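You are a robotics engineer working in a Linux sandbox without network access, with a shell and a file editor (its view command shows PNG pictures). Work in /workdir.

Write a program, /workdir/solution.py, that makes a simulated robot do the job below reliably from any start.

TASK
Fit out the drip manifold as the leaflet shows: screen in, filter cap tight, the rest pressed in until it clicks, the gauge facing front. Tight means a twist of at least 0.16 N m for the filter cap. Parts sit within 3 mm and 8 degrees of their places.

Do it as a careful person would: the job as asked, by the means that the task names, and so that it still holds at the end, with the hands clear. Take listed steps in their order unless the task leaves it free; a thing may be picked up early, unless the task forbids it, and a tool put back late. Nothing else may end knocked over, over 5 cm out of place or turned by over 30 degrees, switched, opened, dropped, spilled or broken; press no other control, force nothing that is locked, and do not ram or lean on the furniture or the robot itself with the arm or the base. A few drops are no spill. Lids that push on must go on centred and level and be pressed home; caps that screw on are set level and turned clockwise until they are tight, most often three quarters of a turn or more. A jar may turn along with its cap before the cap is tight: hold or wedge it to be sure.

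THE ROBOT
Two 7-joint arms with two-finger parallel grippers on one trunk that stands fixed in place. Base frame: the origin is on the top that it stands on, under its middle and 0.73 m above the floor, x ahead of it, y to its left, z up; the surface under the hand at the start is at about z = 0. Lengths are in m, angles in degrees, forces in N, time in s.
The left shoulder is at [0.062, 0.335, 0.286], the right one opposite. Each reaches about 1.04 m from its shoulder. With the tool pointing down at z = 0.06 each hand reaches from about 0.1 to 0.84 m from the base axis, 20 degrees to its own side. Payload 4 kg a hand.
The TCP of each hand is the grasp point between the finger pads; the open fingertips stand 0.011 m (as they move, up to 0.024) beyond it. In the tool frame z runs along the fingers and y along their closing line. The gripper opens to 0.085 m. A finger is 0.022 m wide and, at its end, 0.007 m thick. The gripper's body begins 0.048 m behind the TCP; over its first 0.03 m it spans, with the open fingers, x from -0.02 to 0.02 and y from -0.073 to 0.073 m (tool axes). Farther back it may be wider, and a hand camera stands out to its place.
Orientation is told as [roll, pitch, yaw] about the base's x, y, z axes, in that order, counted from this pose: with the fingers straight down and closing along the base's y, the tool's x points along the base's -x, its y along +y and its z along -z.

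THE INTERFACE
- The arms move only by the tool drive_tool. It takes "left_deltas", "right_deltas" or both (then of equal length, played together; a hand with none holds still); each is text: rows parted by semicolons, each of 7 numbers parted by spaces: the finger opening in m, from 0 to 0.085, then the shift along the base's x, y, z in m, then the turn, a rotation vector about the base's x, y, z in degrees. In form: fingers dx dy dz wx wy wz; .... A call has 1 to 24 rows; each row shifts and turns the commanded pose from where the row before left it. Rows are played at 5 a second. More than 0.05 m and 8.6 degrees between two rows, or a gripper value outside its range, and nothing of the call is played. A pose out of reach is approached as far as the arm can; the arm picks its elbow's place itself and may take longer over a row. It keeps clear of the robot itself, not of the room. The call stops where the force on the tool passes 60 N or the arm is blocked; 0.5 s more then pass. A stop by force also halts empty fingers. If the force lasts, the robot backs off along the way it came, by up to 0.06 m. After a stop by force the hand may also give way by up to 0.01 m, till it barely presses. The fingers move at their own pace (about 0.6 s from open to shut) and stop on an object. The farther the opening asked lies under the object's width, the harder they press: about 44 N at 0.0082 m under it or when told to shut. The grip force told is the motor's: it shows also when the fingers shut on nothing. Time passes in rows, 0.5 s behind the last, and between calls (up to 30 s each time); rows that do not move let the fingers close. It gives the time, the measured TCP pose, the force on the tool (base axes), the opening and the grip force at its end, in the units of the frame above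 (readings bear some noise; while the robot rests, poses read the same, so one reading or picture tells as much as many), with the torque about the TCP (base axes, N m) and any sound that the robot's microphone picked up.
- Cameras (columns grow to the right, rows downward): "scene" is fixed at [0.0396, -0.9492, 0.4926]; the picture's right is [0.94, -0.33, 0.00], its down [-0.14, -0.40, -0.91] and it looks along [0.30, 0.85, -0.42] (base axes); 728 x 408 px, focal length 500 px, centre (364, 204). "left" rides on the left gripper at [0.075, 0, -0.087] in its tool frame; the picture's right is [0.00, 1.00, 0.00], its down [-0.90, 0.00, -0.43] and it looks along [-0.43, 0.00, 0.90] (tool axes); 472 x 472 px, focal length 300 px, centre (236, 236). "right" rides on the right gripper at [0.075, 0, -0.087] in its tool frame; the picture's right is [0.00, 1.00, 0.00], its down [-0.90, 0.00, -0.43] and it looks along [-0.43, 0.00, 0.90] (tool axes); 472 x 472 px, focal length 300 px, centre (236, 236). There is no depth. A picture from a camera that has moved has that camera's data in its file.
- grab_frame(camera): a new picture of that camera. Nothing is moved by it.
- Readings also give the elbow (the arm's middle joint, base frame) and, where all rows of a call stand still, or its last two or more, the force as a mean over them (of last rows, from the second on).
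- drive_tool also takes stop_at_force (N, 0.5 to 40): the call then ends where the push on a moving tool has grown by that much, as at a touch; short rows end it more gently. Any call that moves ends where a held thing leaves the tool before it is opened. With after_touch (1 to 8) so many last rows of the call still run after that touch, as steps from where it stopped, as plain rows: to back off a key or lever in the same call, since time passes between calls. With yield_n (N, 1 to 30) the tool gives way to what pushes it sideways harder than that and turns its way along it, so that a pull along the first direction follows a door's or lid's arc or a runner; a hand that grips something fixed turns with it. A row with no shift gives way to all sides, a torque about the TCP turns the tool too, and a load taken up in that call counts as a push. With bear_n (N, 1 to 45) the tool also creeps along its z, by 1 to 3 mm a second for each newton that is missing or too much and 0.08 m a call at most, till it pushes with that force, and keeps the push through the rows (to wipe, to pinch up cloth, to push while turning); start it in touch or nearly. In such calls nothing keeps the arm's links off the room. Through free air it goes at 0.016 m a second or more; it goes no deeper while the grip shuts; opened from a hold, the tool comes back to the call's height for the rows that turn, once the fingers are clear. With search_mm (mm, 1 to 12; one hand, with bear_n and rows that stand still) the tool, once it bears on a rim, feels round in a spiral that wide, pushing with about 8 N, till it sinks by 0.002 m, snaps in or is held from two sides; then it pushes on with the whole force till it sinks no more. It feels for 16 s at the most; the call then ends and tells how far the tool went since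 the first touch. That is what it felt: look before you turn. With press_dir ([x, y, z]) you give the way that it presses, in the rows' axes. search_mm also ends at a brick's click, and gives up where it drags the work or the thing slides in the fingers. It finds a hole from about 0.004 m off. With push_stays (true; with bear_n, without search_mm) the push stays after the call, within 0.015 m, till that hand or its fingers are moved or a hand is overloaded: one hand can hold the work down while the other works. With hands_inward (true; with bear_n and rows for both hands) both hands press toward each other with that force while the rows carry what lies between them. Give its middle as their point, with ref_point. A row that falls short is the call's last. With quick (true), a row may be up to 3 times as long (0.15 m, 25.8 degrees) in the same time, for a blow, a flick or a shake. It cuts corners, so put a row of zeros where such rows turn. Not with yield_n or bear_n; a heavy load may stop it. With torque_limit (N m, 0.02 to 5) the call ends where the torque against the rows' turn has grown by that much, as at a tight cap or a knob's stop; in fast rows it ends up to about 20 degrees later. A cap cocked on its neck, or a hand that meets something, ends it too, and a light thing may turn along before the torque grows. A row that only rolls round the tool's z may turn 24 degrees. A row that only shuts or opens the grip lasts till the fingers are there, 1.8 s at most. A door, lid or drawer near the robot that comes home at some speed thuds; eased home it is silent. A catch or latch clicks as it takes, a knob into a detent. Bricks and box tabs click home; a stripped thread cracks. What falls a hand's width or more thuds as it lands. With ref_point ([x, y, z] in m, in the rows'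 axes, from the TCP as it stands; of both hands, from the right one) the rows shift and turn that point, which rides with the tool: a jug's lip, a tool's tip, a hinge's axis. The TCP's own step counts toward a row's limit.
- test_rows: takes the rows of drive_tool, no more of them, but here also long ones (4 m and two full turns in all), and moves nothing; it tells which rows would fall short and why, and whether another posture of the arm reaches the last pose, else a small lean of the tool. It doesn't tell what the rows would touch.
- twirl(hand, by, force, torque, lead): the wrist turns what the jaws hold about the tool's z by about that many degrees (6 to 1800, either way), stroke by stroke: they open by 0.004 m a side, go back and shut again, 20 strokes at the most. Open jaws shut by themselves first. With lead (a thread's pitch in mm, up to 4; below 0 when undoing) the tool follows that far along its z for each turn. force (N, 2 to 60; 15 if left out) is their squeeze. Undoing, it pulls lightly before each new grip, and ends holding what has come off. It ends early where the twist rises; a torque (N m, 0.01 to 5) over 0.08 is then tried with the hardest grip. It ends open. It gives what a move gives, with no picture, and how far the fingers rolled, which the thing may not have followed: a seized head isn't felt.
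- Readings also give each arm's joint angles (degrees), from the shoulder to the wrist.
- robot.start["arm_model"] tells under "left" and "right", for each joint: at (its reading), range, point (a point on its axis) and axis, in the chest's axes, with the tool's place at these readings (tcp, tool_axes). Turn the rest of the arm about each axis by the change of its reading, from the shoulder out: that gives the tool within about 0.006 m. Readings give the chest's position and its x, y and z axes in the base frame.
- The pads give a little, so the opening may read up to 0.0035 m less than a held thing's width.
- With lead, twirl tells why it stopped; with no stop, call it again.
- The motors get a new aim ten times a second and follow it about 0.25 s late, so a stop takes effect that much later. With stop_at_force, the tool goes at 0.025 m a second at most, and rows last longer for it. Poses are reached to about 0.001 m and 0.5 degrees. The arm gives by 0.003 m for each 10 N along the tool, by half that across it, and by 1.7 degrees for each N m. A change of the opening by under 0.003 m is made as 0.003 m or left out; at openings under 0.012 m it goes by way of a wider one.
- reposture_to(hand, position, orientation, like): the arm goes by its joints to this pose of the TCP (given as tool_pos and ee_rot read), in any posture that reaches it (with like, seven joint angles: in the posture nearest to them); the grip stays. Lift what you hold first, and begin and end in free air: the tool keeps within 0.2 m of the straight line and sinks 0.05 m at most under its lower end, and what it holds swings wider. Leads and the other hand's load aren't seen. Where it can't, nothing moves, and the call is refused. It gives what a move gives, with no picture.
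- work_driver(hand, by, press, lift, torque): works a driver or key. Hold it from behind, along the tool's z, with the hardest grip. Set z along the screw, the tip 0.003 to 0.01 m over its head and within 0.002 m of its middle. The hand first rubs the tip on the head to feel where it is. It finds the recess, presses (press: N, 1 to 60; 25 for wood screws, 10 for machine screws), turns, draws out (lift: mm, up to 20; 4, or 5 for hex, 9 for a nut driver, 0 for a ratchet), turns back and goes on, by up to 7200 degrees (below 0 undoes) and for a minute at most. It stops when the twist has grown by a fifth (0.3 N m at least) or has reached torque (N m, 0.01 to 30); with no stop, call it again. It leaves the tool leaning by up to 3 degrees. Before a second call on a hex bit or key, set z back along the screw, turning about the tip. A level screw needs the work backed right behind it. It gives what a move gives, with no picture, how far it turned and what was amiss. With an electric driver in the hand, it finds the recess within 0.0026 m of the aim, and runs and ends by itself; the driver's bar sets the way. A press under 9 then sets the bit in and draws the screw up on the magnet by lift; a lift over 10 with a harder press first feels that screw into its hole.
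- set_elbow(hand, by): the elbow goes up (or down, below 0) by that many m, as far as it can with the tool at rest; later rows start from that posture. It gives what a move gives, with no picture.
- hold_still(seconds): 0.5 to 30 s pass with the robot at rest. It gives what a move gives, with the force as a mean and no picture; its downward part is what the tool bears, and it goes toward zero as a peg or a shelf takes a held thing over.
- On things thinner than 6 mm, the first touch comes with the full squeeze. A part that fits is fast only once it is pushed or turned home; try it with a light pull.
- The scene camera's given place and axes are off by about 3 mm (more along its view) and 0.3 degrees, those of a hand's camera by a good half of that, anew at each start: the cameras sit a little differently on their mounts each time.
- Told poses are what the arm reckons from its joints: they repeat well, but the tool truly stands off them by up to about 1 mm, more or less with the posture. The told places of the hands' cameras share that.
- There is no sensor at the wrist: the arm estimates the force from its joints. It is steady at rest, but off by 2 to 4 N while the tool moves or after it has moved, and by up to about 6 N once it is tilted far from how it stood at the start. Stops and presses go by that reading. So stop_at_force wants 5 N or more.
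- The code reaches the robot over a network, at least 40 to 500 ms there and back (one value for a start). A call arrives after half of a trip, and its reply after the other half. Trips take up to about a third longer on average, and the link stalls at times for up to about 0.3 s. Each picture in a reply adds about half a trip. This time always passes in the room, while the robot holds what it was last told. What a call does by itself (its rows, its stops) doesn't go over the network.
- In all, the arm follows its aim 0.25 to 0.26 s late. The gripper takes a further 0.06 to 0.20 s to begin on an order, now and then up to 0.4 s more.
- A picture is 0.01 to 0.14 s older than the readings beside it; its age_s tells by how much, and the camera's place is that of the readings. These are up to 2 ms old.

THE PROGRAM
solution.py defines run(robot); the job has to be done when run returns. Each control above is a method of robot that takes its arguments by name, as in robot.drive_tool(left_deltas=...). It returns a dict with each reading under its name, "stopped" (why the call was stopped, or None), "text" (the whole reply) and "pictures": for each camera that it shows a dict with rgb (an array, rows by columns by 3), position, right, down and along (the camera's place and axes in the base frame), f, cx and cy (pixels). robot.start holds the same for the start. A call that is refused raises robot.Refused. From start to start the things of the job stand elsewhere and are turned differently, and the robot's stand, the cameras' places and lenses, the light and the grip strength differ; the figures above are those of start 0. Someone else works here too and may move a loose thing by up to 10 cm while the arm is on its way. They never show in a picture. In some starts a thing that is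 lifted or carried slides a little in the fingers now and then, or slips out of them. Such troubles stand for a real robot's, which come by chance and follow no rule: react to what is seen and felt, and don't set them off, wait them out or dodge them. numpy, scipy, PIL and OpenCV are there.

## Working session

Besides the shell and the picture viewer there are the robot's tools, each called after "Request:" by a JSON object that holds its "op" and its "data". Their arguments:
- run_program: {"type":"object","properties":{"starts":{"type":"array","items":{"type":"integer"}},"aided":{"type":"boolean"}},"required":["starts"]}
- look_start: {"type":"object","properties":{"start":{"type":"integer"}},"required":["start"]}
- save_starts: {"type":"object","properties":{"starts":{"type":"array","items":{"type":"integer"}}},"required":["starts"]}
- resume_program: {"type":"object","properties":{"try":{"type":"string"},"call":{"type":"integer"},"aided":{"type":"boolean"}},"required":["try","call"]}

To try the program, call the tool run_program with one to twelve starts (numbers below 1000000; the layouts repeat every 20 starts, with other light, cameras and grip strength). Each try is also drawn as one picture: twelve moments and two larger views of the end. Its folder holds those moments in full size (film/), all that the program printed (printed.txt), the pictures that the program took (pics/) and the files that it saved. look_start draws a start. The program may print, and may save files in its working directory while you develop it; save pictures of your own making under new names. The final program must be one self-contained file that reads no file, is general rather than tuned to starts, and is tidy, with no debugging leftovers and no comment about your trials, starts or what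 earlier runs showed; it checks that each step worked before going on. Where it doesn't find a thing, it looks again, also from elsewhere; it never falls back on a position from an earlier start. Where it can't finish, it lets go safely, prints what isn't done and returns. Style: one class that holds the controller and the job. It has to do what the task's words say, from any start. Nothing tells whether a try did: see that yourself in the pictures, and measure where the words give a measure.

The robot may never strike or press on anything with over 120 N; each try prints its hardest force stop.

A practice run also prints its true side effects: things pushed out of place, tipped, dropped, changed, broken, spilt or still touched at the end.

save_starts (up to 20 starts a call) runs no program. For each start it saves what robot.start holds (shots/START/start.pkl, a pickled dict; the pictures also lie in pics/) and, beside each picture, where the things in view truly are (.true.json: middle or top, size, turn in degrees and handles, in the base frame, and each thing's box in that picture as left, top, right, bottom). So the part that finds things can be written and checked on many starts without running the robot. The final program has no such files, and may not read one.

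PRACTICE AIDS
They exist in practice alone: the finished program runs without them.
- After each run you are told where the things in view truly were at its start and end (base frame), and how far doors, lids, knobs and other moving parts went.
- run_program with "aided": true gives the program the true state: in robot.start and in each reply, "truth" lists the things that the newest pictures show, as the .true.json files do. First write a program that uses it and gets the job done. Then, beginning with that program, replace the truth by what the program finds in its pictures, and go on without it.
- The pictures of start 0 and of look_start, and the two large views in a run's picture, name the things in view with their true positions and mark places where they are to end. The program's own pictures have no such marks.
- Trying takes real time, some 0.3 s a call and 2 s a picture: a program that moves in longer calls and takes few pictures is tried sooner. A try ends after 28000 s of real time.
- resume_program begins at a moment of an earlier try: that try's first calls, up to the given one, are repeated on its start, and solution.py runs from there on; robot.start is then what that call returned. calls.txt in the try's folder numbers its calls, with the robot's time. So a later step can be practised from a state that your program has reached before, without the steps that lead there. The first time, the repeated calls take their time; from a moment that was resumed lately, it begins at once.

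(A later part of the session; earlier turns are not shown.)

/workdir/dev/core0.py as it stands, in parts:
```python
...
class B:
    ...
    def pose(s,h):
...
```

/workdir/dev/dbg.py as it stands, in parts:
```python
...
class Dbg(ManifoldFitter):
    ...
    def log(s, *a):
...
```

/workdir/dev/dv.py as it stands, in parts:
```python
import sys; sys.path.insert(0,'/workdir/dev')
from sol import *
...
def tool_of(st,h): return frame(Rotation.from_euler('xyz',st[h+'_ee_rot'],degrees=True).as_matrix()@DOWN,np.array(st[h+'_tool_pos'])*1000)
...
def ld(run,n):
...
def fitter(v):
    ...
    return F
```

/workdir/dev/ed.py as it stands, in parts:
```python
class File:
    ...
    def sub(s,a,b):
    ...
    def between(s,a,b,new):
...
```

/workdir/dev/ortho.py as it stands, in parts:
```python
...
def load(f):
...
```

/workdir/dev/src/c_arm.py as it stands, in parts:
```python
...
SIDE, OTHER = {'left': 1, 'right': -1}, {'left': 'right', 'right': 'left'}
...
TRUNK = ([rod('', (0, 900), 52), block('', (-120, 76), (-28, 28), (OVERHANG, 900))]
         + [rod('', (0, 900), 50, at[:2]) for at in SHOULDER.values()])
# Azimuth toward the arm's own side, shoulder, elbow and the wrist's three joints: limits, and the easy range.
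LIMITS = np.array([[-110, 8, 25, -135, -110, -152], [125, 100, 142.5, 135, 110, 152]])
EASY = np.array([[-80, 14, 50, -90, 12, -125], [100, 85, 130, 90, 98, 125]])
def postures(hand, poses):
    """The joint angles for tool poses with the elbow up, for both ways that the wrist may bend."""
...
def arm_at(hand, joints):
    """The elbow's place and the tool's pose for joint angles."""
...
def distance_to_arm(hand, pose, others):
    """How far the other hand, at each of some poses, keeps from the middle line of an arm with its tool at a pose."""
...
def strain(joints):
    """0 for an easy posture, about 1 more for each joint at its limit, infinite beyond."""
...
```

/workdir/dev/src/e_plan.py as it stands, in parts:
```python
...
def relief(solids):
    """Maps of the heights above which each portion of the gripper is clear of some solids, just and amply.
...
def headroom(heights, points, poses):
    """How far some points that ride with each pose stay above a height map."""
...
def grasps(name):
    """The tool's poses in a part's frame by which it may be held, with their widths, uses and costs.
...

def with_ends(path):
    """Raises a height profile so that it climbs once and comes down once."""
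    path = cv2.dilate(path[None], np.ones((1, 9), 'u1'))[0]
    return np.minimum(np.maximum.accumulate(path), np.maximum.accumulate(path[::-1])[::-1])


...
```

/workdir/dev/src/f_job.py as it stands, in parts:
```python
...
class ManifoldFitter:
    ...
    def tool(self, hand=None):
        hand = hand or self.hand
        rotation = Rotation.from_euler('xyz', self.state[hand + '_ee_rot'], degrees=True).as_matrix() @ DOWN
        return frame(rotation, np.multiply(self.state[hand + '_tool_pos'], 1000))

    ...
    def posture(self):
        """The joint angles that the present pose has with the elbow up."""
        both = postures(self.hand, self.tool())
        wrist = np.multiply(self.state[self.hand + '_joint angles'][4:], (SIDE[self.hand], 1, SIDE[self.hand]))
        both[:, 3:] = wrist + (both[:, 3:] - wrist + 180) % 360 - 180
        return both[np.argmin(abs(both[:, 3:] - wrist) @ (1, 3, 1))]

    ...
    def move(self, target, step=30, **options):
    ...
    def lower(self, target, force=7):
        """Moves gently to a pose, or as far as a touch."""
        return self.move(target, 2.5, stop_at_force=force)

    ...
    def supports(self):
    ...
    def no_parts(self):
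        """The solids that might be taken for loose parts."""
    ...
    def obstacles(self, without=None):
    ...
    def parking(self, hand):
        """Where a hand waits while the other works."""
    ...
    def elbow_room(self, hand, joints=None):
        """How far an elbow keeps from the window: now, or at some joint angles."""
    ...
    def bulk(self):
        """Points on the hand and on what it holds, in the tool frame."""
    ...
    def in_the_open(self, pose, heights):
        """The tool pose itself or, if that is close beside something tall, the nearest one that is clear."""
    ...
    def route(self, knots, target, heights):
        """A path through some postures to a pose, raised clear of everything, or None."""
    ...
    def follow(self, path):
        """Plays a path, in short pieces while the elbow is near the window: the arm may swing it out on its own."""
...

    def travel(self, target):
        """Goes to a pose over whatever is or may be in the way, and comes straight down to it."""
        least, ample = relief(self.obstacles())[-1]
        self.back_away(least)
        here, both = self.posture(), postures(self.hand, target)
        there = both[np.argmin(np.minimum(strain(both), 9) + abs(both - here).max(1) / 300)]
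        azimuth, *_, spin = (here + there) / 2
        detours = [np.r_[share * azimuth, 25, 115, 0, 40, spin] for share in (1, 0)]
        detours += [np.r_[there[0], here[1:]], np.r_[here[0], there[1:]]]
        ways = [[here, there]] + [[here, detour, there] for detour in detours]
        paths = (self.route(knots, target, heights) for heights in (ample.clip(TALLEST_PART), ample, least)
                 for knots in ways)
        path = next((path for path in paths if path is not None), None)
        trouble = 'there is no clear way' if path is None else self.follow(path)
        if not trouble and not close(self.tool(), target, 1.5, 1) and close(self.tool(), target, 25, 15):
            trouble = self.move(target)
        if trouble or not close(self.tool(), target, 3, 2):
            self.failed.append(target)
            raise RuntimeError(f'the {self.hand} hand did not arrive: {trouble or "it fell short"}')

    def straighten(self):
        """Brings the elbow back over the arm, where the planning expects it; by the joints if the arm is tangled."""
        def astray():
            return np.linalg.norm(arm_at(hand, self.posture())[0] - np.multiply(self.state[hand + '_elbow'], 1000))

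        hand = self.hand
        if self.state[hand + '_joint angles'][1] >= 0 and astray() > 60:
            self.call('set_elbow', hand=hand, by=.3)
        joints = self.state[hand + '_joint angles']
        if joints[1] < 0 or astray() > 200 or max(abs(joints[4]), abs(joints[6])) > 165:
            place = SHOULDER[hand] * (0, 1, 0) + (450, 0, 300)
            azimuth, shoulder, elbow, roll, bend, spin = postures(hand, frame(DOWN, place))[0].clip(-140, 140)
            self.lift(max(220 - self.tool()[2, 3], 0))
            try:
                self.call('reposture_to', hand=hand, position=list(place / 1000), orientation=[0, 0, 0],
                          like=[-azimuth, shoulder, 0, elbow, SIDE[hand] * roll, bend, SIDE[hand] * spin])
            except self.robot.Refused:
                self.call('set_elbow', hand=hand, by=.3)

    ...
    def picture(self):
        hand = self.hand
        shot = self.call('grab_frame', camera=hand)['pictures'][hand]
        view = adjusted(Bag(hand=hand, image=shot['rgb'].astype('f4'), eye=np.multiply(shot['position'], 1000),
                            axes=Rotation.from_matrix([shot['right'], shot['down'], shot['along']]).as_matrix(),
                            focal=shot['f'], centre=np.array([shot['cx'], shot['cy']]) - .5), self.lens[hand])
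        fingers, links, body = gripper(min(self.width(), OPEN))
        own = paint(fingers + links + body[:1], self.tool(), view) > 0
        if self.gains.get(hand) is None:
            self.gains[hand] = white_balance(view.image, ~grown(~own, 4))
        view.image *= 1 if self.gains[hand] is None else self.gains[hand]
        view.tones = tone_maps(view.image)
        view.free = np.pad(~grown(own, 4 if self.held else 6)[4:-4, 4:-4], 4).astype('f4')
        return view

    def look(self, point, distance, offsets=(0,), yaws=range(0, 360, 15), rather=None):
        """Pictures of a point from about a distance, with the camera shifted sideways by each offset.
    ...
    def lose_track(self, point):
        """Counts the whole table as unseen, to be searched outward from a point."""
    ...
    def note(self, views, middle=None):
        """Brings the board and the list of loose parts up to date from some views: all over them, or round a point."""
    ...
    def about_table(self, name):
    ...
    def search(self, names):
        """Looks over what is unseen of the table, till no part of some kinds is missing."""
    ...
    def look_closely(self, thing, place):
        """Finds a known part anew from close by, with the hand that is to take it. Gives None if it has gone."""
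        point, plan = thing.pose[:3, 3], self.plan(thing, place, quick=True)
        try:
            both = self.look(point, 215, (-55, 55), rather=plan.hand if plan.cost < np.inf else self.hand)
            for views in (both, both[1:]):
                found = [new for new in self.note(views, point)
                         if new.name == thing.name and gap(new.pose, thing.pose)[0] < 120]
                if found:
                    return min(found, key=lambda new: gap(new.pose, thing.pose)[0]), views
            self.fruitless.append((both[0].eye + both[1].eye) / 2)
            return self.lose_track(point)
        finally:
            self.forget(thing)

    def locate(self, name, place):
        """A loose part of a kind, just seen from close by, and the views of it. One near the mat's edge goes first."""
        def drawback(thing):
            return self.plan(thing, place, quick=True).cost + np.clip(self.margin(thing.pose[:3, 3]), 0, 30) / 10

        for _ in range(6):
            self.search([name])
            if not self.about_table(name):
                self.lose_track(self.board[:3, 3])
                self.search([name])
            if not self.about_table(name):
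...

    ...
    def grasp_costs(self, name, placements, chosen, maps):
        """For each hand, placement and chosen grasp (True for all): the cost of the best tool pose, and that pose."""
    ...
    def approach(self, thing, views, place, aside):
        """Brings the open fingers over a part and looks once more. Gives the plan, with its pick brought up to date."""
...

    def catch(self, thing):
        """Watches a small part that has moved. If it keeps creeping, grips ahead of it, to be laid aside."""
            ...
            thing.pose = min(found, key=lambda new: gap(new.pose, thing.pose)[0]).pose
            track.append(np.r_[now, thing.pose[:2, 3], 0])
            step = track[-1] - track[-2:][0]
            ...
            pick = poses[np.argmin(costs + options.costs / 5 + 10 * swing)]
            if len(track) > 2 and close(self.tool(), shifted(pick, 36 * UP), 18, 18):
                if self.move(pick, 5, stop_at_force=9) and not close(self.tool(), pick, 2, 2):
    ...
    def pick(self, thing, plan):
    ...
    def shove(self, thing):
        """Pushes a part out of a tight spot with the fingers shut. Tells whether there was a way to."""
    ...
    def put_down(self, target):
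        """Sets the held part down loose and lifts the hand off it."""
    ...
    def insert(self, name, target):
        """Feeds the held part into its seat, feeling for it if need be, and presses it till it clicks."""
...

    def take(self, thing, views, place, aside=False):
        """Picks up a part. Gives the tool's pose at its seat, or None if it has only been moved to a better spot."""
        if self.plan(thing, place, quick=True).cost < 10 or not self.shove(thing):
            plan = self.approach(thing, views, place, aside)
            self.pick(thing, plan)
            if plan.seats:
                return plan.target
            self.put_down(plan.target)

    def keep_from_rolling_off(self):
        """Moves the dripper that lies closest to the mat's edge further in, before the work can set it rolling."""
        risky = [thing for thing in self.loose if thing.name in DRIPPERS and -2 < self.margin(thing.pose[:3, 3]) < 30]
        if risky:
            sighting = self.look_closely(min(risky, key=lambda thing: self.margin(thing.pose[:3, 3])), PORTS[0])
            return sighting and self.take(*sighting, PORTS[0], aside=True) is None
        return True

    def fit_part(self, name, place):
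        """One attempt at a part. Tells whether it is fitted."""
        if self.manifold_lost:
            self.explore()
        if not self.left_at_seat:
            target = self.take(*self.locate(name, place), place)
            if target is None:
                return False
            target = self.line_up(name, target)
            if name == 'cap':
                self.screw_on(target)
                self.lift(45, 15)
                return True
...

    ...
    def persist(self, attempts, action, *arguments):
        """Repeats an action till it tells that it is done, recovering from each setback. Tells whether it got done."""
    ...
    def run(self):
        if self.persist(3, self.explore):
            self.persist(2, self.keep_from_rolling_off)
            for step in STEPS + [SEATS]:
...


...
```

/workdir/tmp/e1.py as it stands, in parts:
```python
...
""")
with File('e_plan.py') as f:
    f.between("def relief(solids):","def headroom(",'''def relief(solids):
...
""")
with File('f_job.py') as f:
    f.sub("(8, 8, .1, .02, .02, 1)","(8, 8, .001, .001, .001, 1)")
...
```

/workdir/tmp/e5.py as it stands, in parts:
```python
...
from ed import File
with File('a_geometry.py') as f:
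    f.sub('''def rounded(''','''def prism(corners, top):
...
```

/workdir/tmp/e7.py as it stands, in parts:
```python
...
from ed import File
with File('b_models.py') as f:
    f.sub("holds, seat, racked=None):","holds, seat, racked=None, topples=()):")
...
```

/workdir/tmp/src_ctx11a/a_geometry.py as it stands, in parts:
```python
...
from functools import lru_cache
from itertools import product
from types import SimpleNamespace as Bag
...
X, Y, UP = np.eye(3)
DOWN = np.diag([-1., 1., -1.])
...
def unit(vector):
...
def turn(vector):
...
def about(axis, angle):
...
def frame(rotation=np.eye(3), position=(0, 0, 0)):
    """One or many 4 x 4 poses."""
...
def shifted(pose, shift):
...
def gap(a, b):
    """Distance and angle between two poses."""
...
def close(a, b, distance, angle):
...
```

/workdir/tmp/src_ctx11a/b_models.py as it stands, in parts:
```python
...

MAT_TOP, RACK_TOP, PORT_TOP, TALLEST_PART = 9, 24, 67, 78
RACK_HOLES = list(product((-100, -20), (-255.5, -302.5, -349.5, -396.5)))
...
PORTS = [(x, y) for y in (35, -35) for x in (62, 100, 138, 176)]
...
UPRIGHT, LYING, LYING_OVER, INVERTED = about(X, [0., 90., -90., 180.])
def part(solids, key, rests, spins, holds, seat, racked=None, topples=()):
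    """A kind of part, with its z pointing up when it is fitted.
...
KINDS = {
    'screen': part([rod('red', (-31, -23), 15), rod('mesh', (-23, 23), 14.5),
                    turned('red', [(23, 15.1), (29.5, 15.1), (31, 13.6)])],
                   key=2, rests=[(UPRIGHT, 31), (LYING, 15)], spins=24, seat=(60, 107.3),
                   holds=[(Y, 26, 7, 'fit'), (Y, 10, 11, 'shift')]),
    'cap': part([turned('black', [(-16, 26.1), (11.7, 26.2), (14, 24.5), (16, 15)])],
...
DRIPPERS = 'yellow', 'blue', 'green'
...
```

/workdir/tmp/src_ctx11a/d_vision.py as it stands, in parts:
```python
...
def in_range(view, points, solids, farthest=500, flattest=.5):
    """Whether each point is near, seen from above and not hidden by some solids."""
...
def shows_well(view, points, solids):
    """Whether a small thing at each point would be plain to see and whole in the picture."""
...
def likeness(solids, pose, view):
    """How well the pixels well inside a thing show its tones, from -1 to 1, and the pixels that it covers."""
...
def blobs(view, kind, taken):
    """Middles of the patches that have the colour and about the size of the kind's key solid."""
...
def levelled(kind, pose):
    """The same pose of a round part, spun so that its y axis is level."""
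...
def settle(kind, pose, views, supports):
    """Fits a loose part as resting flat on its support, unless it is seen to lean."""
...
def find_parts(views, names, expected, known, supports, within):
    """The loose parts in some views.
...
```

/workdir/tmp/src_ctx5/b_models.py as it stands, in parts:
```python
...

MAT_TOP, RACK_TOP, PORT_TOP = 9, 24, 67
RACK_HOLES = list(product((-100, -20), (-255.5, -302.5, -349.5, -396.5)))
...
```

```bash
cd /workdir; cat > tmp/e2.py <<'E'
import sys; sys.path.insert(0,'/workdir/dev')
from ed import File
with File('b_models.py') as f:
    f.sub("MAT_TOP, RACK_TOP, PORT_TOP, TALLEST_PART = 9, 24, 67, 78","MAT_TOP, RACK_TOP, PORT_TOP = 9, 24, 67")
with File('f_job.py') as f:
    f.between("    def travel(self, target):","    def straighten(",'''    def find_way(self, target, maps):
        """A path to a pose that clears the known things, and if it can, any loose part wherever that may be."""
        here, both = self.posture(), postures(self.hand, target)
        there = both[np.argmin(np.minimum(strain(both), 9) + abs(both - here).max(1) / 300)]
        azimuth, *_, spin = (here + there) / 2
        detours = [np.r_[share * azimuth, 25, 115, 0, 40, spin] for share in (1, 0)]
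        detours += [np.r_[there[0], here[1:]], np.r_[here[0], there[1:]]]
        ways = [[here, there]] + [[here, detour, there] for detour in detours]
        least, ample = maps
        tallest = 78 if any(map(self.needed, ('screen', 'cap', 'gauge'))) else 38
        paths = (self.route(knots, target, heights) for heights in (ample.clip(tallest), ample, least)
                 for knots in ways)
        return next((path for path in paths if path is not None), None)

    def travel(self, target):
        """Goes to a pose over whatever is or may be in the way, and comes straight down to it."""
        maps = relief(self.obstacles())[-1]
        start, gate = (self.in_the_open(pose, maps[0]) for pose in (self.tool(), target))
        if not close(self.tool(), start, 1, 1):
            self.move(start)
        path = self.find_way(gate, maps)
        trouble = 'there is no clear way' if path is None else self.follow(path)
        if not trouble and not close(self.tool(), target, 1.5, 1) and close(self.tool(), gate, 25, 15):
            trouble = self.move(target)
        if trouble or not close(self.tool(), target, 4, 2):
            self.failed.append(target)
            raise RuntimeError(f'the {self.hand} hand did not arrive: {trouble or "it fell short"}')

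''')
E
python3 tmp/e2.py; python3 dev/build.py; cat > dev/mock.py <<'E'
# kinematic mock robot
from dv import *
class Mock:
    class Refused(Exception): pass
    def __init__(s,st): s.start=st; s.st={k:v for k,v in st.items() if k!='pictures'}; s.F=None; s.log=[]; s.trace=[]
    def put(s,h,T,q=None):
        s.st[h+'_tool_pos']=T[:3,3]/1000; s.st[h+'_ee_rot']=Rotation.from_matrix(T[:3,:3]@DOWN).as_euler('xyz',degrees=True)
        s.F.state.update(s.st); keep=s.F.hand; s.F.hand=h; q=s.F.posture() if q is None else q; s.F.hand=keep
        s.st[h+'_joint angles']=[-q[0],q[1],0,q[2],SIDE[h]*q[3],q[4],SIDE[h]*q[5]]; s.st[h+'_elbow']=arm_at(h,q)[0]/1000
        s.F.state.update(s.st); s.trace.append((h,T))
    def rep(s): return dict(s.st,stopped=None,text='')
    def drive_tool(s,**a):
        h=s.F.hand
        for row in a[h+'_deltas'].split(';'):
            r=np.array(row.split(),float); T=tool_of(s.st,h); s.st[h+'_width']=r[0]; s.put(h,frame(turn(r[4:])@T[:3,:3],T[:3,3]+r[1:4]*1000))
            s.st['t']+=max(.2,np.linalg.norm(r[1:4])/.025*('stop_at_force' in a))
        s.st['t']+=.8; s.log.append(h[0]); return s.rep()
    def set_elbow(s,hand,by): s.put(hand,tool_of(s.st,hand)); s.log.append('E'); return s.rep()
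    def reposture_to(s,hand,position,orientation,like):
        T=frame(DOWN,np.array(position)*1000); s.put(hand,T,postures(hand,T)[0]); s.log.append('R'); return s.rep()
def mocked(run,n,cls=ManifoldFitter):
    v=ld(run,n); st=pickle.load(open('/workdir/shots/0/start.pkl','rb')); M=Mock(st); F=M.F=cls(M)
    vars(F).update(vars(v.world)); F.failed=[]; F.fruitless=[]; F.held=None; F.opening=dict(left=85,right=85)
    for h in SIDE: T=F.parking(h); M.put(h,T,postures(h,T)[0])
    return M,F
E
cat > tmp/t74.py <<'E'
# random looks over the table: how often is there no way?
import sys; sys.path.insert(0,'/workdir/dev')
from mock import *
from multiprocessing import Pool
cv2.setNumThreads(1)
def job(a):
    run,n,seed=a; M,F=mocked(run,n); F.picture=lambda:None; rng=np.random.default_rng(seed); F.lose_track(F.board[:3,3]); out=[]; N=0
    cells=F.unseen[F.unseen[:,0]<200]
    for i in range(40):
        p=cells[rng.integers(len(cells))]; near=rng.random()<.5
        try: F.look(p,215 if near else 280,(-55,55) if near else (0,),rather=F.hand)
        except RuntimeError as e: out.append((p[:2].round().tolist(),F.hand,F.tool()[:3,3].round().tolist(),F.failed[-1][:3,3].round().tolist() if F.failed else None,str(e)[-12:]))
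        F.failed=[]
    return out
with Pool(2) as P:
    R=P.map(job,[('030_start132',60,1),('030_start133',60,2),('030_start131',60,3),('030_start110',60,4)])
for r in R:
    print(len(r),'of 40'); [print('  ',*x) for x in r[:int(sys.argv[1])]]
E
time python3 tmp/t74.py 6
```

```text
6 of 40
   [59.0, 190.0] left [-98.0, 602.0, 127.0] [171.0, 217.0, 127.0] no clear way
   [184.0, -485.0] left [-98.0, 602.0, 127.0] [234.0, -435.0, 177.0] no clear way
   [159.0, -235.0] left [-98.0, 602.0, 127.0] [166.0, -208.0, 190.0] no clear way
   [159.0, -10.0] left [-98.0, 602.0, 127.0] [198.0, 13.0, 186.0] no clear way
   [84.0, -435.0] left [-98.0, 602.0, 127.0] [420.0, 520.0, 250.0] no clear way
   [84.0, -135.0] left [-98.0, 602.0, 127.0] [138.0, -64.0, 150.0] no clear way
1 of 40
   [-16.0, 665.0] left [248.0, -198.0, 168.0] None out of reach
5 of 40
   [34.0, -510.0] left [-132.0, 498.0, 119.0] [420.0, 520.0, 250.0] no clear way
   [35.0, 265.0] right [-117.0, 217.0, 127.0] [161.0, 192.0, 236.0] no clear way
   [-65.0, -160.0] left [420.0, 520.0, 250.0] [-85.0, -98.0, 163.0] no clear way
   [-40.0, 65.0] left [-133.0, -287.0, 267.0] [420.0, 520.0, 250.0] no clear way
   [10.0, 265.0] left [-133.0, -287.0, 267.0] [106.0, 146.0, 155.0] no clear way
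12 of 40
   [-93.0, -258.0] left [420.0, 571.0, 250.0] [-137.0, -270.0, 186.0] no clear way
   [-92.0, 217.0] right [-95.0, -496.0, 126.0] [-65.0, 166.0, 127.0] no clear way
   [182.0, -209.0] left [-147.0, 654.0, 127.0] [190.0, -181.0, 189.0] no clear way
   [-92.0, 217.0] left [-147.0, 654.0, 127.0] [420.0, 571.0, 250.0] no clear way
   [7.0, -158.0] left [-147.0, 654.0, 127.0] [131.0, -68.0, 155.0] no clear way
   [-92.0, 242.0] right [140.0, -720.0, 220.0] [-79.0, 186.0, 127.0] no clear way
real	0m27.246s
user	0m49.118s
sys	0m3.414s
```

```bash
cd /workdir; cat > tmp/t75.py <<'E'
import sys; sys.path.insert(0,'/workdir/dev')
from mock import *
from multiprocessing import Pool
cv2.setNumThreads(1)
np.set_printoptions(precision=0)
class D(ManifoldFitter):
    why=[]
    def route(self,knots,target,heights):
        p=super().route(knots,target,heights)
        if p is None:
            joints = np.vstack([np.linspace(a, b, int(abs(b - a).max()) + 2) for a, b in zip(knots, knots[1:])])
            path = arm_at(self.hand, joints)[1]; hr=headroom(heights, self.bulk(), path)
            rise = with_ends(path[:, 2, 3] + np.maximum(15 - hr, 0)) - path[:, 2, 3]
            path = shifted(path, np.outer(rise, UP))
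            arm, apart = postures(self.hand, path)[0], distance_to_arm(OTHER[self.hand], self.tool(OTHER[self.hand]), path)
            room = self.elbow_room(self.hand, arm)
            self.why.append('tall@%s'%path[hr.argmin(),:2,3] if rise.max()>=300 else 'sh%s'%arm[:,1:3].min(0) if not (arm[:, 1:3] > np.minimum((4, 15), knots[0][1:3] - 1)).all() else 'apart%d'%apart.min() if apart.min()<=min(170, apart[0] - 10, apart[-1] - 10) else 'room%d'%room.min())
            self.kn=knots
        return p
def job(a):
    run,n,seed=a; M,F=mocked(run,n,D); F.picture=lambda:None; rng=np.random.default_rng(seed); F.lose_track(F.board[:3,3]); out=[]; N=0
    cells=F.unseen[F.unseen[:,0]<200]; last=None
    for i in range(40):
        p=cells[rng.integers(len(cells))]; near=rng.random()<.5; F.why=[]
        try: F.look(p,215 if near else 280,(-55,55) if near else (0,),rather=F.hand)
        except RuntimeError as e:
            if 'clear' in str(e) and (last is None or not close(last,F.tool(),1,1)): out.append((F.hand,F.tool()[:3,3],F.kn[0],F.kn[-1],F.why[-5:])); last=F.tool()
        F.failed=[]
    return out
with Pool(2) as P:
    R=P.map(job,[('030_start132',60,1),('030_start133',60,2),('030_start131',60,3),('030_start110',60,4)])
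for r in R: [print('  ',*x) for x in r[:5]]
E
python3 tmp/t75.py | sed -E 's/ +/ /g; s/\.//g'
```

```text
 left [-98 602 127] [ 120 17 126 0 37 -120] [-30 22 131 -9 56 -8] ['tall@[ 91 604]', 'tall@[245 647]', 'tall@[214 639]', 'tall@[ 15 641]', 'tall@[ 85 487]']
 left [-132 498 119] [125 18 130 17 43 36] [ 28 17 98 0 66 118] ['tall@[ 13 641]', 'tall@[ -6 646]', 'tall@[133 627]', 'tall@[-44 562]', 'tall@[-171 632]']
 right [-117 217 127] [-108 45 73 0 62 63] [-71 31 80 16 67 95] ['tall@[ 36 222]', 'tall@[65 50]', 'tall@[ 80 213]', 'tall@[ 48 244]', 'tall@[ 34 201]']
 left [420 520 250] [28 17 98 0 66 58] [-110 30 94 0 56 85] ['tall@[ -52 -124]', 'tall@[ 30 -119]', 'tall@[ 45 -126]', 'tall@[-89 -84]', 'tall@[ -20 -133]']
 left [-133 -287 267] [-107 52 31 -0 96 133] [ 28 17 98 0 66 118] ['tall@[ 33 -299]', 'tall@[ 130 -256]', 'tall@[ 140 -280]', 'tall@[ -12 -312]', 'tall@[-62 -58]']
 left [420 571 250] [34 20 93 0 67 94] [-108 50 51 0 79 57] ['tall@[ -17 -284]', 'tall@[ 78 -248]', 'tall@[ 88 -266]', 'tall@[ 21 -101]', 'tall@[658 533]']
 right [ -95 -496 126] [110 25 125 -20 57 -20] [-104 37 88 0 54 -121] ['apart166', 'apart168', 'apart169', 'tall@[27 10]', 'apart154']
 left [-147 654 127] [ 123 24 113 -0 42 -117] [-67 25 105 -28 34 59] ['tall@[-79 697]', 'tall@[174 695]', 'tall@[186 691]', 'tall@[-56 697]', 'tall@[-144 689]']
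 right [ 140 -720 220] [ 78 17 103 -0 60 12] [-105 40 83 0 57 -105] ['apart143', 'apart152', 'apart150', 'tall@[-45 59]', 'tall@[ 96 203]']
 left [ -81 -218 236] [-109 29 83 10 56 141] [ 63 11 127 1 57 2] ['apart146', 'apart144', 'apart140', 'tall@[218 686]', 'tall@[-14 86]']
```

```bash
cd /workdir; cat > tmp/e3.py <<'E'
import sys; sys.path.insert(0,'/workdir/dev')
from ed import File
with File('a_geometry.py') as f:
    f.sub("from itertools import product","from itertools import chain, product")
with File('f_job.py') as f:
    f.between("        ways = [[here, there]] +","    def travel(",'''        least, ample = maps
        tallest = 78 if any(map(self.needed, ('screen', 'cap', 'gauge'))) else 38
        plain = product([[], *([detour] for detour in detours)], [ample.clip(tallest), ample, least])
        plain = [(knots, heights) for heights in (ample.clip(tallest), ample, least)
                 for knots in [[], *([detour] for detour in detours)]]
        paths = (self.route([here, *knots, there], target, heights)
                 for knots, heights in chain(plain, ((knots, least) for knots in roundabouts(here, there))))
        return next((path for path in paths if path is not None), None)

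''')
    f.sub("""        plain = product([[], *([detour] for detour in detours)], [ample.clip(tallest), ample, least])
""","")
with File('e_plan.py') as f:
    f.sub("def with_ends(path):",'''def roundabouts(here, there, count=150):
    """Pairs of postures, the hand pointing about down, by which the arm may get round something tall; near first."""
    spread = np.outer(np.linspace(.3, 1, count), (40, 15, 25, 15, 0, 90))[:, None]
    dice = np.random.default_rng(0)
    share = np.stack([dice.uniform(0, .3, count), dice.uniform(.3, 1, count)], 1)[..., None]
    share = np.where(dice.random((count, 1, 1)) < .5, share, 1 - share[:, ::-1])
    knots = here + share * (there - here) + spread * dice.normal(size=(count, 2, 6))
    knots[..., 4] = 180 - knots[..., 1] - knots[..., 2] + dice.uniform(-30, 30, (count, 2))
    return knots.clip(*LIMITS)


def with_ends(path):''')
E
python3 tmp/e3.py; python3 dev/build.py; time python3 tmp/t74.py 6
```

```text
0 of 40
1 of 40
   [-16.0, 665.0] left [248.0, -198.0, 168.0] None out of reach
1 of 40
   [-40.0, 65.0] left [-133.0, -287.0, 267.0] [420.0, 520.0, 250.0] no clear way
0 of 40
real	0m30.988s
user	0m55.077s
sys	0m3.357s
```

```bash
cd /workdir; sed -i 's/R=P.map(job,\[.*/R=P.map(job,[(r,60,s+k) for k in (10,20,30) for s,r in enumerate(("030_start132","030_start133","030_start131","030_start110"))])/' tmp/t74.py; time python3 tmp/t74.py 3 | grep -v "out of reach" | tr '\n' ';' | cut -c1-2500
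```

```text
1 of 40;3 of 40;1 of 40;1 of 40;0 of 40;2 of 40;1 of 40;1 of 40;0 of 40;1 of 40;   [111.0, -259.0] left [-70.0, -212.0, 198.0] [150.0, -192.0, 113.0] no clear way;6 of 40;   [-66.0, -460.0] right [-133.0, 390.0, 168.0] [-43.0, -544.0, 168.0] no clear way;   [34.0, -485.0] right [-133.0, 390.0, 168.0] [99.0, -514.0, 119.0] no clear way;   [84.0, -235.0] right [-133.0, 390.0, 168.0] [140.0, -720.0, 220.0] no clear way;1 of 40;
real	1m32.047s
user	2m44.414s
sys	0m10.327s
```

```bash
cd /workdir; sed -i 's/LIMITS = np.array(\[\[-110, 8/LIMITS = np.array([[-100, 8/' dev/src/c_arm.py; python3 dev/build.py; sed -i 's/for k in (10,20,30)/for k in (0,10,20,30,40)/' tmp/t74.py; time python3 tmp/t74.py 3 | tr '\n' ';' | sed -E 's/\.0//g; s/ +/ /g; s/None out of reach/OOR/g' | cut -c1-2500
```

```text
0 of 40;0 of 40;1 of 40; [-65, 665] left [420, 520, 250] OOR;0 of 40;1 of 40; [59, 665] left [134, -210, 177] OOR;3 of 40; [-16, 640] left [166, -168, 191] OOR; [-41, 615] left [46, 142, 126] OOR; [-41, 665] left [222, 541, 168] OOR;1 of 40; [35, 665] left [256, 433, 119] OOR;3 of 40; [-67, -108] left [420, 571, 250] OOR; [-91, 267] left [18, 639, 168] OOR; [-92, -8] left [240, 636, 128] OOR;0 of 40;2 of 40; [84, 665] left [129, -165, 155] OOR; [-41, 615] left [21, 446, 141] OOR;5 of 40; [-90, 215] left [420, 520, 250] OOR; [-65, 190] left [138, -115, 187] OOR; [-65, 90] left [228, 383, 141] OOR;2 of 40; [-67, 142] left [173, -111, 191] OOR; [-67, -58] left [184, 652, 190] OOR;0 of 40;0 of 40;5 of 40; [-65, -110] left [144, 82, 149] OOR; [-65, 565] left [93, -118, 149] OOR; [-90, -60] left [41, 526, 141] OOR;1 of 40; [-67, 67] left [420, 571, 250] OOR;0 of 40;0 of 40;3 of 40; [-65, -60] left [420, 520, 250] OOR; [-65, 565] left [137, 595, 126] OOR; [-90, -160] left [272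, 565, 168] OOR;1 of 40; [-68, -158] left [420, 571, 250] OOR;
real	2m27.614s
user	4m10.841s
sys	0m17.225s
```

```bash
cd /workdir; cat > tmp/t76.py <<'E'
import sys; sys.path.insert(0,'/workdir/dev')
from mock import *
M,F=mocked('030_start133',60); F.loose=[]; K=KINDS['blue']; maps=relief(F.obstacles()); O=grasps('blue'); print(F.board[:2,3])
xs=range(-80,201,20); ys=range(660,-521,-30)
for x in xs[::-1]:
    P=[levelled(K,frame(about(UP,a)@LYING,(x,y,9.5))) for y in ys for a in (0,45,90,135)]
    c=F.grasp_costs('blue',P,True,maps)[0]; anyc=(c+O.costs).min((0,2)).reshape(-1,4); acr=np.where(O.widths==19,c+O.costs,np.inf).min((0,2)).reshape(-1,4)
    print('%4d'%x,' '.join('%s%s'%(('.' if a==4 else a),('.' if b==4 else b)) for a,b in zip((anyc<6).sum(1),(acr<6).sum(1))))
print('    ',' '.join('%2d'%(abs(y)//10) for y in ys))
E
python3 tmp/t76.py
```

```text
[375.39  81.05]
 200 .1 .1 .3 .. .. .0 00 00 00 00 00 00 00 00 00 00 00 00 00 00 00 00 30 30 30 30 30 30 30 30 30 00 00 00 .2 .0 00 00 .0 .3
 180 .1 .1 .2 .. .. .. .. .. .3 .3 .3 .. .. .. .. .. .. .. .. .. .. .. .. .. .. .. .. .. .. .. .. .3 .3 .3 .3 .3 .0 .1 .3 ..
 160 .1 .1 .2 .. .. .. .. .. .3 .3 .3 .3 .. .. .. .. .. .. .. .. .. .. .. .. .. .. .. .. .. .3 .3 .3 .3 .2 .3 .2 .3 .. .. ..
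 140 .1 .2 .3 .. .. .. .3 .. .3 .3 .3 .3 .. .. .3 .3 .3 .. .. .. .. .. .. .. .. .. .. .. .3 .3 .3 .3 .2 .2 .2 .2 .3 .3 .. ..
 120 .1 .2 .3 .2 .. .. .2 .2 .2 .2 .1 00 .1 .2 .2 .2 .3 .2 .. .. .. .3 .3 .3 .. .. .. .3 .3 .2 .2 .2 .1 00 00 .1 .3 .3 .3 ..
 100 .1 .2 .3 .1 .. .3 .2 .2 .2 .1 00 00 00 .2 .2 .2 .3 .2 .. .. .3 .3 .3 .3 .3 .. .. .2 .3 .2 .2 .2 00 00 00 .1 .3 .3 .3 ..
  80 00 .2 .3 .1 .. .3 .2 .2 .1 00 00 00 00 00 .2 .2 .3 .2 .. .. .2 .2 .3 .2 .2 .. .. .2 .3 .2 .2 00 00 00 00 00 .3 .3 .3 ..
  60 00 .2 .3 .1 .. .. .3 .1 .0 00 00 00 00 00 .1 .2 .2 .2 .. .1 .1 .0 00 30 .1 .1 .. .2 .2 .2 .1 00 00 00 00 00 .3 .3 .3 ..
  40 00 .2 .3 .1 .. .3 .3 .1 00 00 00 00 00 00 .1 .1 .2 .2 .. .1 00 00 00 00 00 .1 .. .2 .2 .1 .1 00 00 00 00 00 .3 .3 .. ..
  20 00 .2 .3 .1 .. .3 .1 .1 00 00 00 00 00 00 .1 .1 .2 .2 .. .1 00 00 00 00 00 .1 .. .2 .2 .1 .1 00 00 00 00 .1 .2 .3 .3 ..
   0 00 .2 .3 .2 .3 .2 .1 .0 .0 00 00 00 00 00 .1 .1 .2 .1 .. 00 00 00 00 00 00 00 .. .1 .2 .1 .1 00 00 00 00 .1 .2 .2 .3 .3
 -20 00 .2 .3 .. .3 .2 .0 .1 .0 00 00 00 00 00 .1 .1 .0 .3 .3 00 00 00 00 00 00 00 .. .2 .0 .1 .1 00 00 00 .1 .1 .2 .2 .2 .3
 -40 00 .1 .2 .. .3 .2 .1 .1 .0 .0 00 00 00 00 .1 .0 .0 .1 11 00 00 00 00 00 00 00 11 .1 .0 .0 .1 00 00 00 .1 .1 .2 .2 .2 .3
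 -60 00 .1 .2 .. .3 .1 .1 .1 .0 00 00 00 00 00 00 .0 .1 .1 .1 00 00 00 00 00 00 00 .1 .1 .1 .0 00 00 00 .1 .1 .1 .2 .2 .2 .2
 -80 00 .1 .3 .. .. .1 .1 .1 .1 .1 00 00 00 00 00 .0 .0 .0 .1 11 00 00 00 00 00 11 .1 .0 .0 .0 00 00 00 .1 .1 .1 .1 .2 .2 .2
     66 63 60 57 54 51 48 45 42 39 36 33 30 27 24 21 18 15 12  9  6  3  0  3  6  9 12 15 18 21 24 27 30 33 36 39 42 45 48 51
```

```bash
cd /workdir; cat > tmp/e4.py <<'E'
import sys; sys.path.insert(0,'/workdir/dev')
from ed import File
with File('f_job.py') as f:
    f.between("    def catch(self, thing):","            track.append(",'''    def spot_again(self, thing, view):
        """Brings the pose of a part that may have rolled up to date from a view. Tells whether it shows there."""
        others = [other for other in self.loose if other is not thing]
        rolls = np.outer(range(-24, 25, 6), np.cross(thing.pose[:3, 2], UP))
        for expected in ([thing], [Bag(name=thing.name, pose=pose) for pose in shifted(thing.pose, rolls)]):
            found = [new.pose for new in find_parts([view], [thing.name], expected, self.no_parts(), self.supports(),
                                                    lambda point: np.linalg.norm(point - thing.pose[:3, 3]) < 130)
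                     if all(gap(new.pose, other.pose)[0] > 15 for other in others)]
            if found:
                thing.pose = min(found, key=lambda pose: gap(pose, thing.pose)[0])
                return True
        return False

    def catch(self, thing):
        """Watches a small part that has moved. If it keeps creeping, grips ahead of it, to be laid aside."""
        options, solids, track = grasps(thing.name), self.obstacles(thing), []
        maps = relief(solids)
        for _ in range(7):
            view, now = self.picture(), self.state['t']
            if not self.spot_again(thing, view):
                return
''')
    f.sub("if len(track) > 2 and close(","if len(track) > 1 and close(")
    f.sub("""                    return min(found, key=lambda new: gap(new.pose, thing.pose)[0]), views
""","""                    new = min(found, key=lambda new: gap(new.pose, thing.pose)[0])
                    new.moved = gap(new.pose, thing.pose)[0] > 5
                    return new, views
""")
    f.sub('''        """A loose part of a kind, just seen from close by, and the views of it. One near the mat's edge goes first."""
        def drawback(thing):
            return self.plan(thing, place, quick=True).cost + np.clip(self.margin(thing.pose[:3, 3]), 0, 30) / 10
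''','''        """A loose part of a kind, just seen from close by, and the views of it. One that may roll off goes first."""
        def drawback(thing):
            margin = self.margin(thing.pose[:3, 3])
            return min(self.plan(thing, place, quick=True).cost, 15) + np.clip(margin, 0, 30) / 10 + 20 * (margin > -30)
''')
    f.between("    def take(self, thing","    def fit_part(",'''    def take(self, thing, views, place, aside=False):
        """Picks up a part. Gives the tool's pose at its seat, or None if it is only brought nearer to that.

        A part in an awkward spot is shoved out of it, once it lies still.
        """
        if self.plan(thing, place, quick=True).cost < 10 or not (thing.moved or self.shove(thing)):
            plan = self.approach(thing, views, place, aside)
            self.pick(thing, plan)
            if plan.seats:
                return plan.target
            self.put_down(plan.target)

    def keep_from_rolling_off(self, at_first):
        """Moves the dripper that lies closest to the mat's edge further in, before the work can set it rolling.

        Those that were off the mat at first lie still.
        """
        def margin(thing):
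            return self.margin(thing.pose[:3, 3])

        self.search(DRIPPERS)
        risky = [thing for thing in self.loose if thing.name in DRIPPERS and margin(thing) < 30
                 and all(margin(old) > -2 or gap(old.pose, thing.pose)[0] > 15 for old in at_first)]
        if risky:
            sighting = self.look_closely(min(risky, key=margin), PORTS[0])
            return sighting and self.take(*sighting, PORTS[0], aside=True) is None
        return True

''')
    f.sub("self.persist(2, self.keep_from_rolling_off)","self.persist(4, self.keep_from_rolling_off, self.loose)")
E
python3 tmp/e4.py; python3 dev/build.py; cat > tmp/t77.py <<'E'
import sys; sys.path.insert(0,'/workdir/dev')
from dv import *
for n in (54,55,56,59,60):
    v=ld('030_start133',n); F=fitter(v); th=min(F.about_table('green'),key=lambda t:t.pose[0,3]); a=th.pose[:3,3].copy(); t0=time.time()
    r=F.spot_again(th,v); T=[np.array(t['centre'])*1000 for t in v.truth if t['name']=='green dripper' and t['centre'][0]<.2]
    print(n,a,r,th.pose[:3,3],th.pose[:3,2],T,'%.1fs'%(time.time()-t0))
for n in (63,64,65,66,67,68):
    v=ld('030_start133',n); F=fitter(v); F.loose=[]; print(n,[(t.name,t.pose[:3,3]) for t in F.note([v]) if t.pose[0,3]<200])
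E
python3 tmp/t77.py
```

```text
54 [ 122.56 -133.92    9.5 ] True [ 113.46 -121.38    9.5 ] [-0.57  0.82  0.  ] [array([ 114., -121.,   10.])] 0.1s
55 [ 122.56 -133.92    9.5 ] True [ 112.77 -120.11    9.5 ] [-0.57  0.82  0.  ] [array([ 113., -120.,   10.])] 0.1s
56 [ 112.77 -120.11    9.5 ] True [ 109.6 -116.1    9.5] [-0.56  0.83  0.  ] [array([ 110., -116.,   10.])] 0.1s
59 [  99.37 -101.83    9.5 ] False [  99.37 -101.83    9.5 ] [-0.57  0.82 -0.  ] [array([ 93., -92.,  10.])] 0.2s
60 [  99.37 -101.83    9.5 ] False [  99.37 -101.83    9.5 ] [-0.57  0.82 -0.  ] [array([ 92., -91.,  10.])] 0.2s
63 [('green', array([ 62.51, -48.11,   9.5 ]))]
64 [('green', array([ 60.31, -45.18,   9.5 ]))]
65 []
66 []
67 []
68 []
```

```bash
cd /workdir; sed -i 's/20 \* (margin > -30)/20 * (margin > -2)/' dev/src/f_job.py; python3 dev/build.py; cat > tmp/t78.py <<'E'
import sys; sys.path.insert(0,'/workdir/dev')
from dv import *
for n in (59,60):
    v=ld('030_start133',n); F=fitter(v); th=min(F.about_table('green'),key=lambda t:t.pose[0,3]); K=KINDS['green']
    for s in (6,12,18,-12):
        P=shifted(th.pose,s*np.cross(th.pose[:3,2],UP)*-1)
        p,e=settle(K,P,[v],F.supports()); print(n,s,P[:3,3],shows_well(v,P[None,:3,3],TRUNK),in_range(v,P[None,:3,3],TRUNK),p[:3,3],e,likeness(K.solids,p,v)[0], len(blobs(v,K,np.zeros((472,472),bool))))
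E
python3 tmp/t78.py
```

```text
59 6 [  94.42 -105.22    9.5 ] [ True] [ True] [  95.08 -105.42    9.5 ] [0.13] -0.6377165 0
59 12 [  89.47 -108.61    9.5 ] [ True] [ True] [  90.7  -107.91    9.5 ] [0.12] -0.9755162 0
59 18 [  84.52 -112.      9.5 ] [ True] [ True] [  83.96 -109.34    9.5 ] [0.09] -1.0 0
59 -12 [109.27 -95.05   9.5 ] [ True] [ True] [108.1  -91.08   9.5 ] [0.12] -0.6166121 0
60 6 [  94.42 -105.22    9.5 ] [ True] [ True] [  95.64 -107.39    9.5 ] [0.17] -0.9319819 0
60 12 [  89.47 -108.61    9.5 ] [ True] [ True] [  90.34 -107.32    9.5 ] [0.12] -0.9466108 0
60 18 [  84.52 -112.      9.5 ] [ True] [ True] [  85.29 -112.31    9.5 ] [0.05] -1.0 0
60 -12 [109.27 -95.05   9.5 ] [ True] [ True] [108.53 -92.32   9.5 ] [0.13] -0.64535546 0
```

```bash
cd /workdir; cat > tmp/t79.py <<'E'
import sys; sys.path.insert(0,'/workdir/dev')
from dv import *
for run,name,ns in (('030_start132','yellow',range(41,75)),('023_start8','green',range(1,10)),('022_start8','green',range(30,70)),('026_start123','yellow',range(42,50))):
    last=None
    for n in ns:
        try: v=ld(run,n)
        except Exception: continue
        F=fitter(v); F.loose=[]; F.fitted=[]
        T=[np.array(t['centre'])*1000 for t in v.truth if t['name']==name+' dripper' and t['centre'][2]<.012]
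        f=find_parts([v],[name],[],F.no_parts(),F.supports(),lambda p: any(np.linalg.norm(p-t)<50 for t in T))
        for t in f:
            if last is not None and np.linalg.norm(t.pose[:2,3]-last)>3: print(run,n,t.pose[:2,3].round(),'axis',t.pose[:3,2],'motion',unit(t.pose[:2,3]-last))
            last=t.pose[:2,3]
E
python3 tmp/t79.py | head -24
```

```text
023_start8 4 [ 165. -104.] axis [0.86 0.51 0.  ] motion [-0.22  0.98]
023_start8 5 [ 168. -104.] axis [0.86 0.51 0.  ] motion [0.99 0.15]
023_start8 6 [ 174. -100.] axis [ 0.86  0.51 -0.  ] motion [0.86 0.52]
023_start8 8 [178. -97.] axis [0.86 0.51 0.  ] motion [0.83 0.55]
023_start8 9 [182. -95.] axis [ 0.86  0.51 -0.  ] motion [0.85 0.53]
022_start8 48 [ 156. -110.] axis [0.87 0.5  0.  ] motion [-0.37  0.93]
022_start8 49 [ 158. -109.] axis [0.86 0.51 0.  ] motion [0.95 0.31]
022_start8 50 [ 164. -106.] axis [ 0.86  0.51 -0.  ] motion [0.88 0.48]
022_start8 51 [180. -96.] axis [0.86 0.52 0.  ] motion [0.85 0.53]
022_start8 52 [183. -93.] axis [0.86 0.5  0.  ] motion [0.7  0.71]
022_start8 54 [178. -25.] axis [0.87 0.49 0.  ] motion [-0.07  1.  ]
022_start8 55 [181. -24.] axis [0.86 0.52 0.  ] motion [0.95 0.33]
022_start8 56 [177.  10.] axis [0.86 0.51 0.  ] motion [-0.13  0.99]
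022_start8 57 [186.  15.] axis [0.86 0.51 0.  ] motion [0.88 0.47]
022_start8 58 [176.  42.] axis [0.86 0.5  0.  ] motion [-0.36  0.93]
022_start8 59 [179.  83.] axis [0.86 0.51 0.  ] motion [0.09 1.  ]
022_start8 60 [186.  86.] axis [0.86 0.52 0.  ] motion [0.9  0.43]
022_start8 61 [187.  91.] axis [0.86 0.52 0.  ] motion [0.27 0.96]
026_start123 47 [  81. -272.] axis [-0.03 -1.    0.  ] motion [-0.06 -1.  ]
```

```bash
cd /workdir; cat > tmp/e5.py <<'E'
import sys; sys.path.insert(0,'/workdir/dev')
from ed import File
with File('f_job.py') as f:
    f.sub("""        rolls = np.outer(range(-24, 25, 6), np.cross(thing.pose[:3, 2], UP))
        for expected in ([thing], [Bag(name=thing.name, pose=pose) for pose in shifted(thing.pose, rolls)]):
""","""        crept = thing.pose @ frame(position=np.outer(range(-12, 31, 6), UP))
        for expected in ([thing], [Bag(name=thing.name, pose=pose) for pose in crept]):
""")
    f.sub("a part that may have rolled up to date","a part that may have moved up to date")
E
python3 tmp/e5.py; python3 dev/build.py; python3 tmp/t77.py | head -5
```

```text
54 [ 122.56 -133.92    9.5 ] True [ 113.46 -121.38    9.5 ] [-0.57  0.82  0.  ] [array([ 114., -121.,   10.])] 0.1s
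55 [ 122.56 -133.92    9.5 ] True [ 112.77 -120.11    9.5 ] [-0.57  0.82  0.  ] [array([ 113., -120.,   10.])] 0.1s
56 [ 112.77 -120.11    9.5 ] True [ 109.6 -116.1    9.5] [-0.56  0.83  0.  ] [array([ 110., -116.,   10.])] 0.1s
59 [  99.37 -101.83    9.5 ] True [ 92.82 -90.83   9.51] [-0.57  0.82 -0.  ] [array([ 93., -92.,  10.])] 0.1s
60 [  99.37 -101.83    9.5 ] True [ 92.06 -89.7    9.51] [-0.57  0.82 -0.  ] [array([ 92., -91.,  10.])] 0.1s
```

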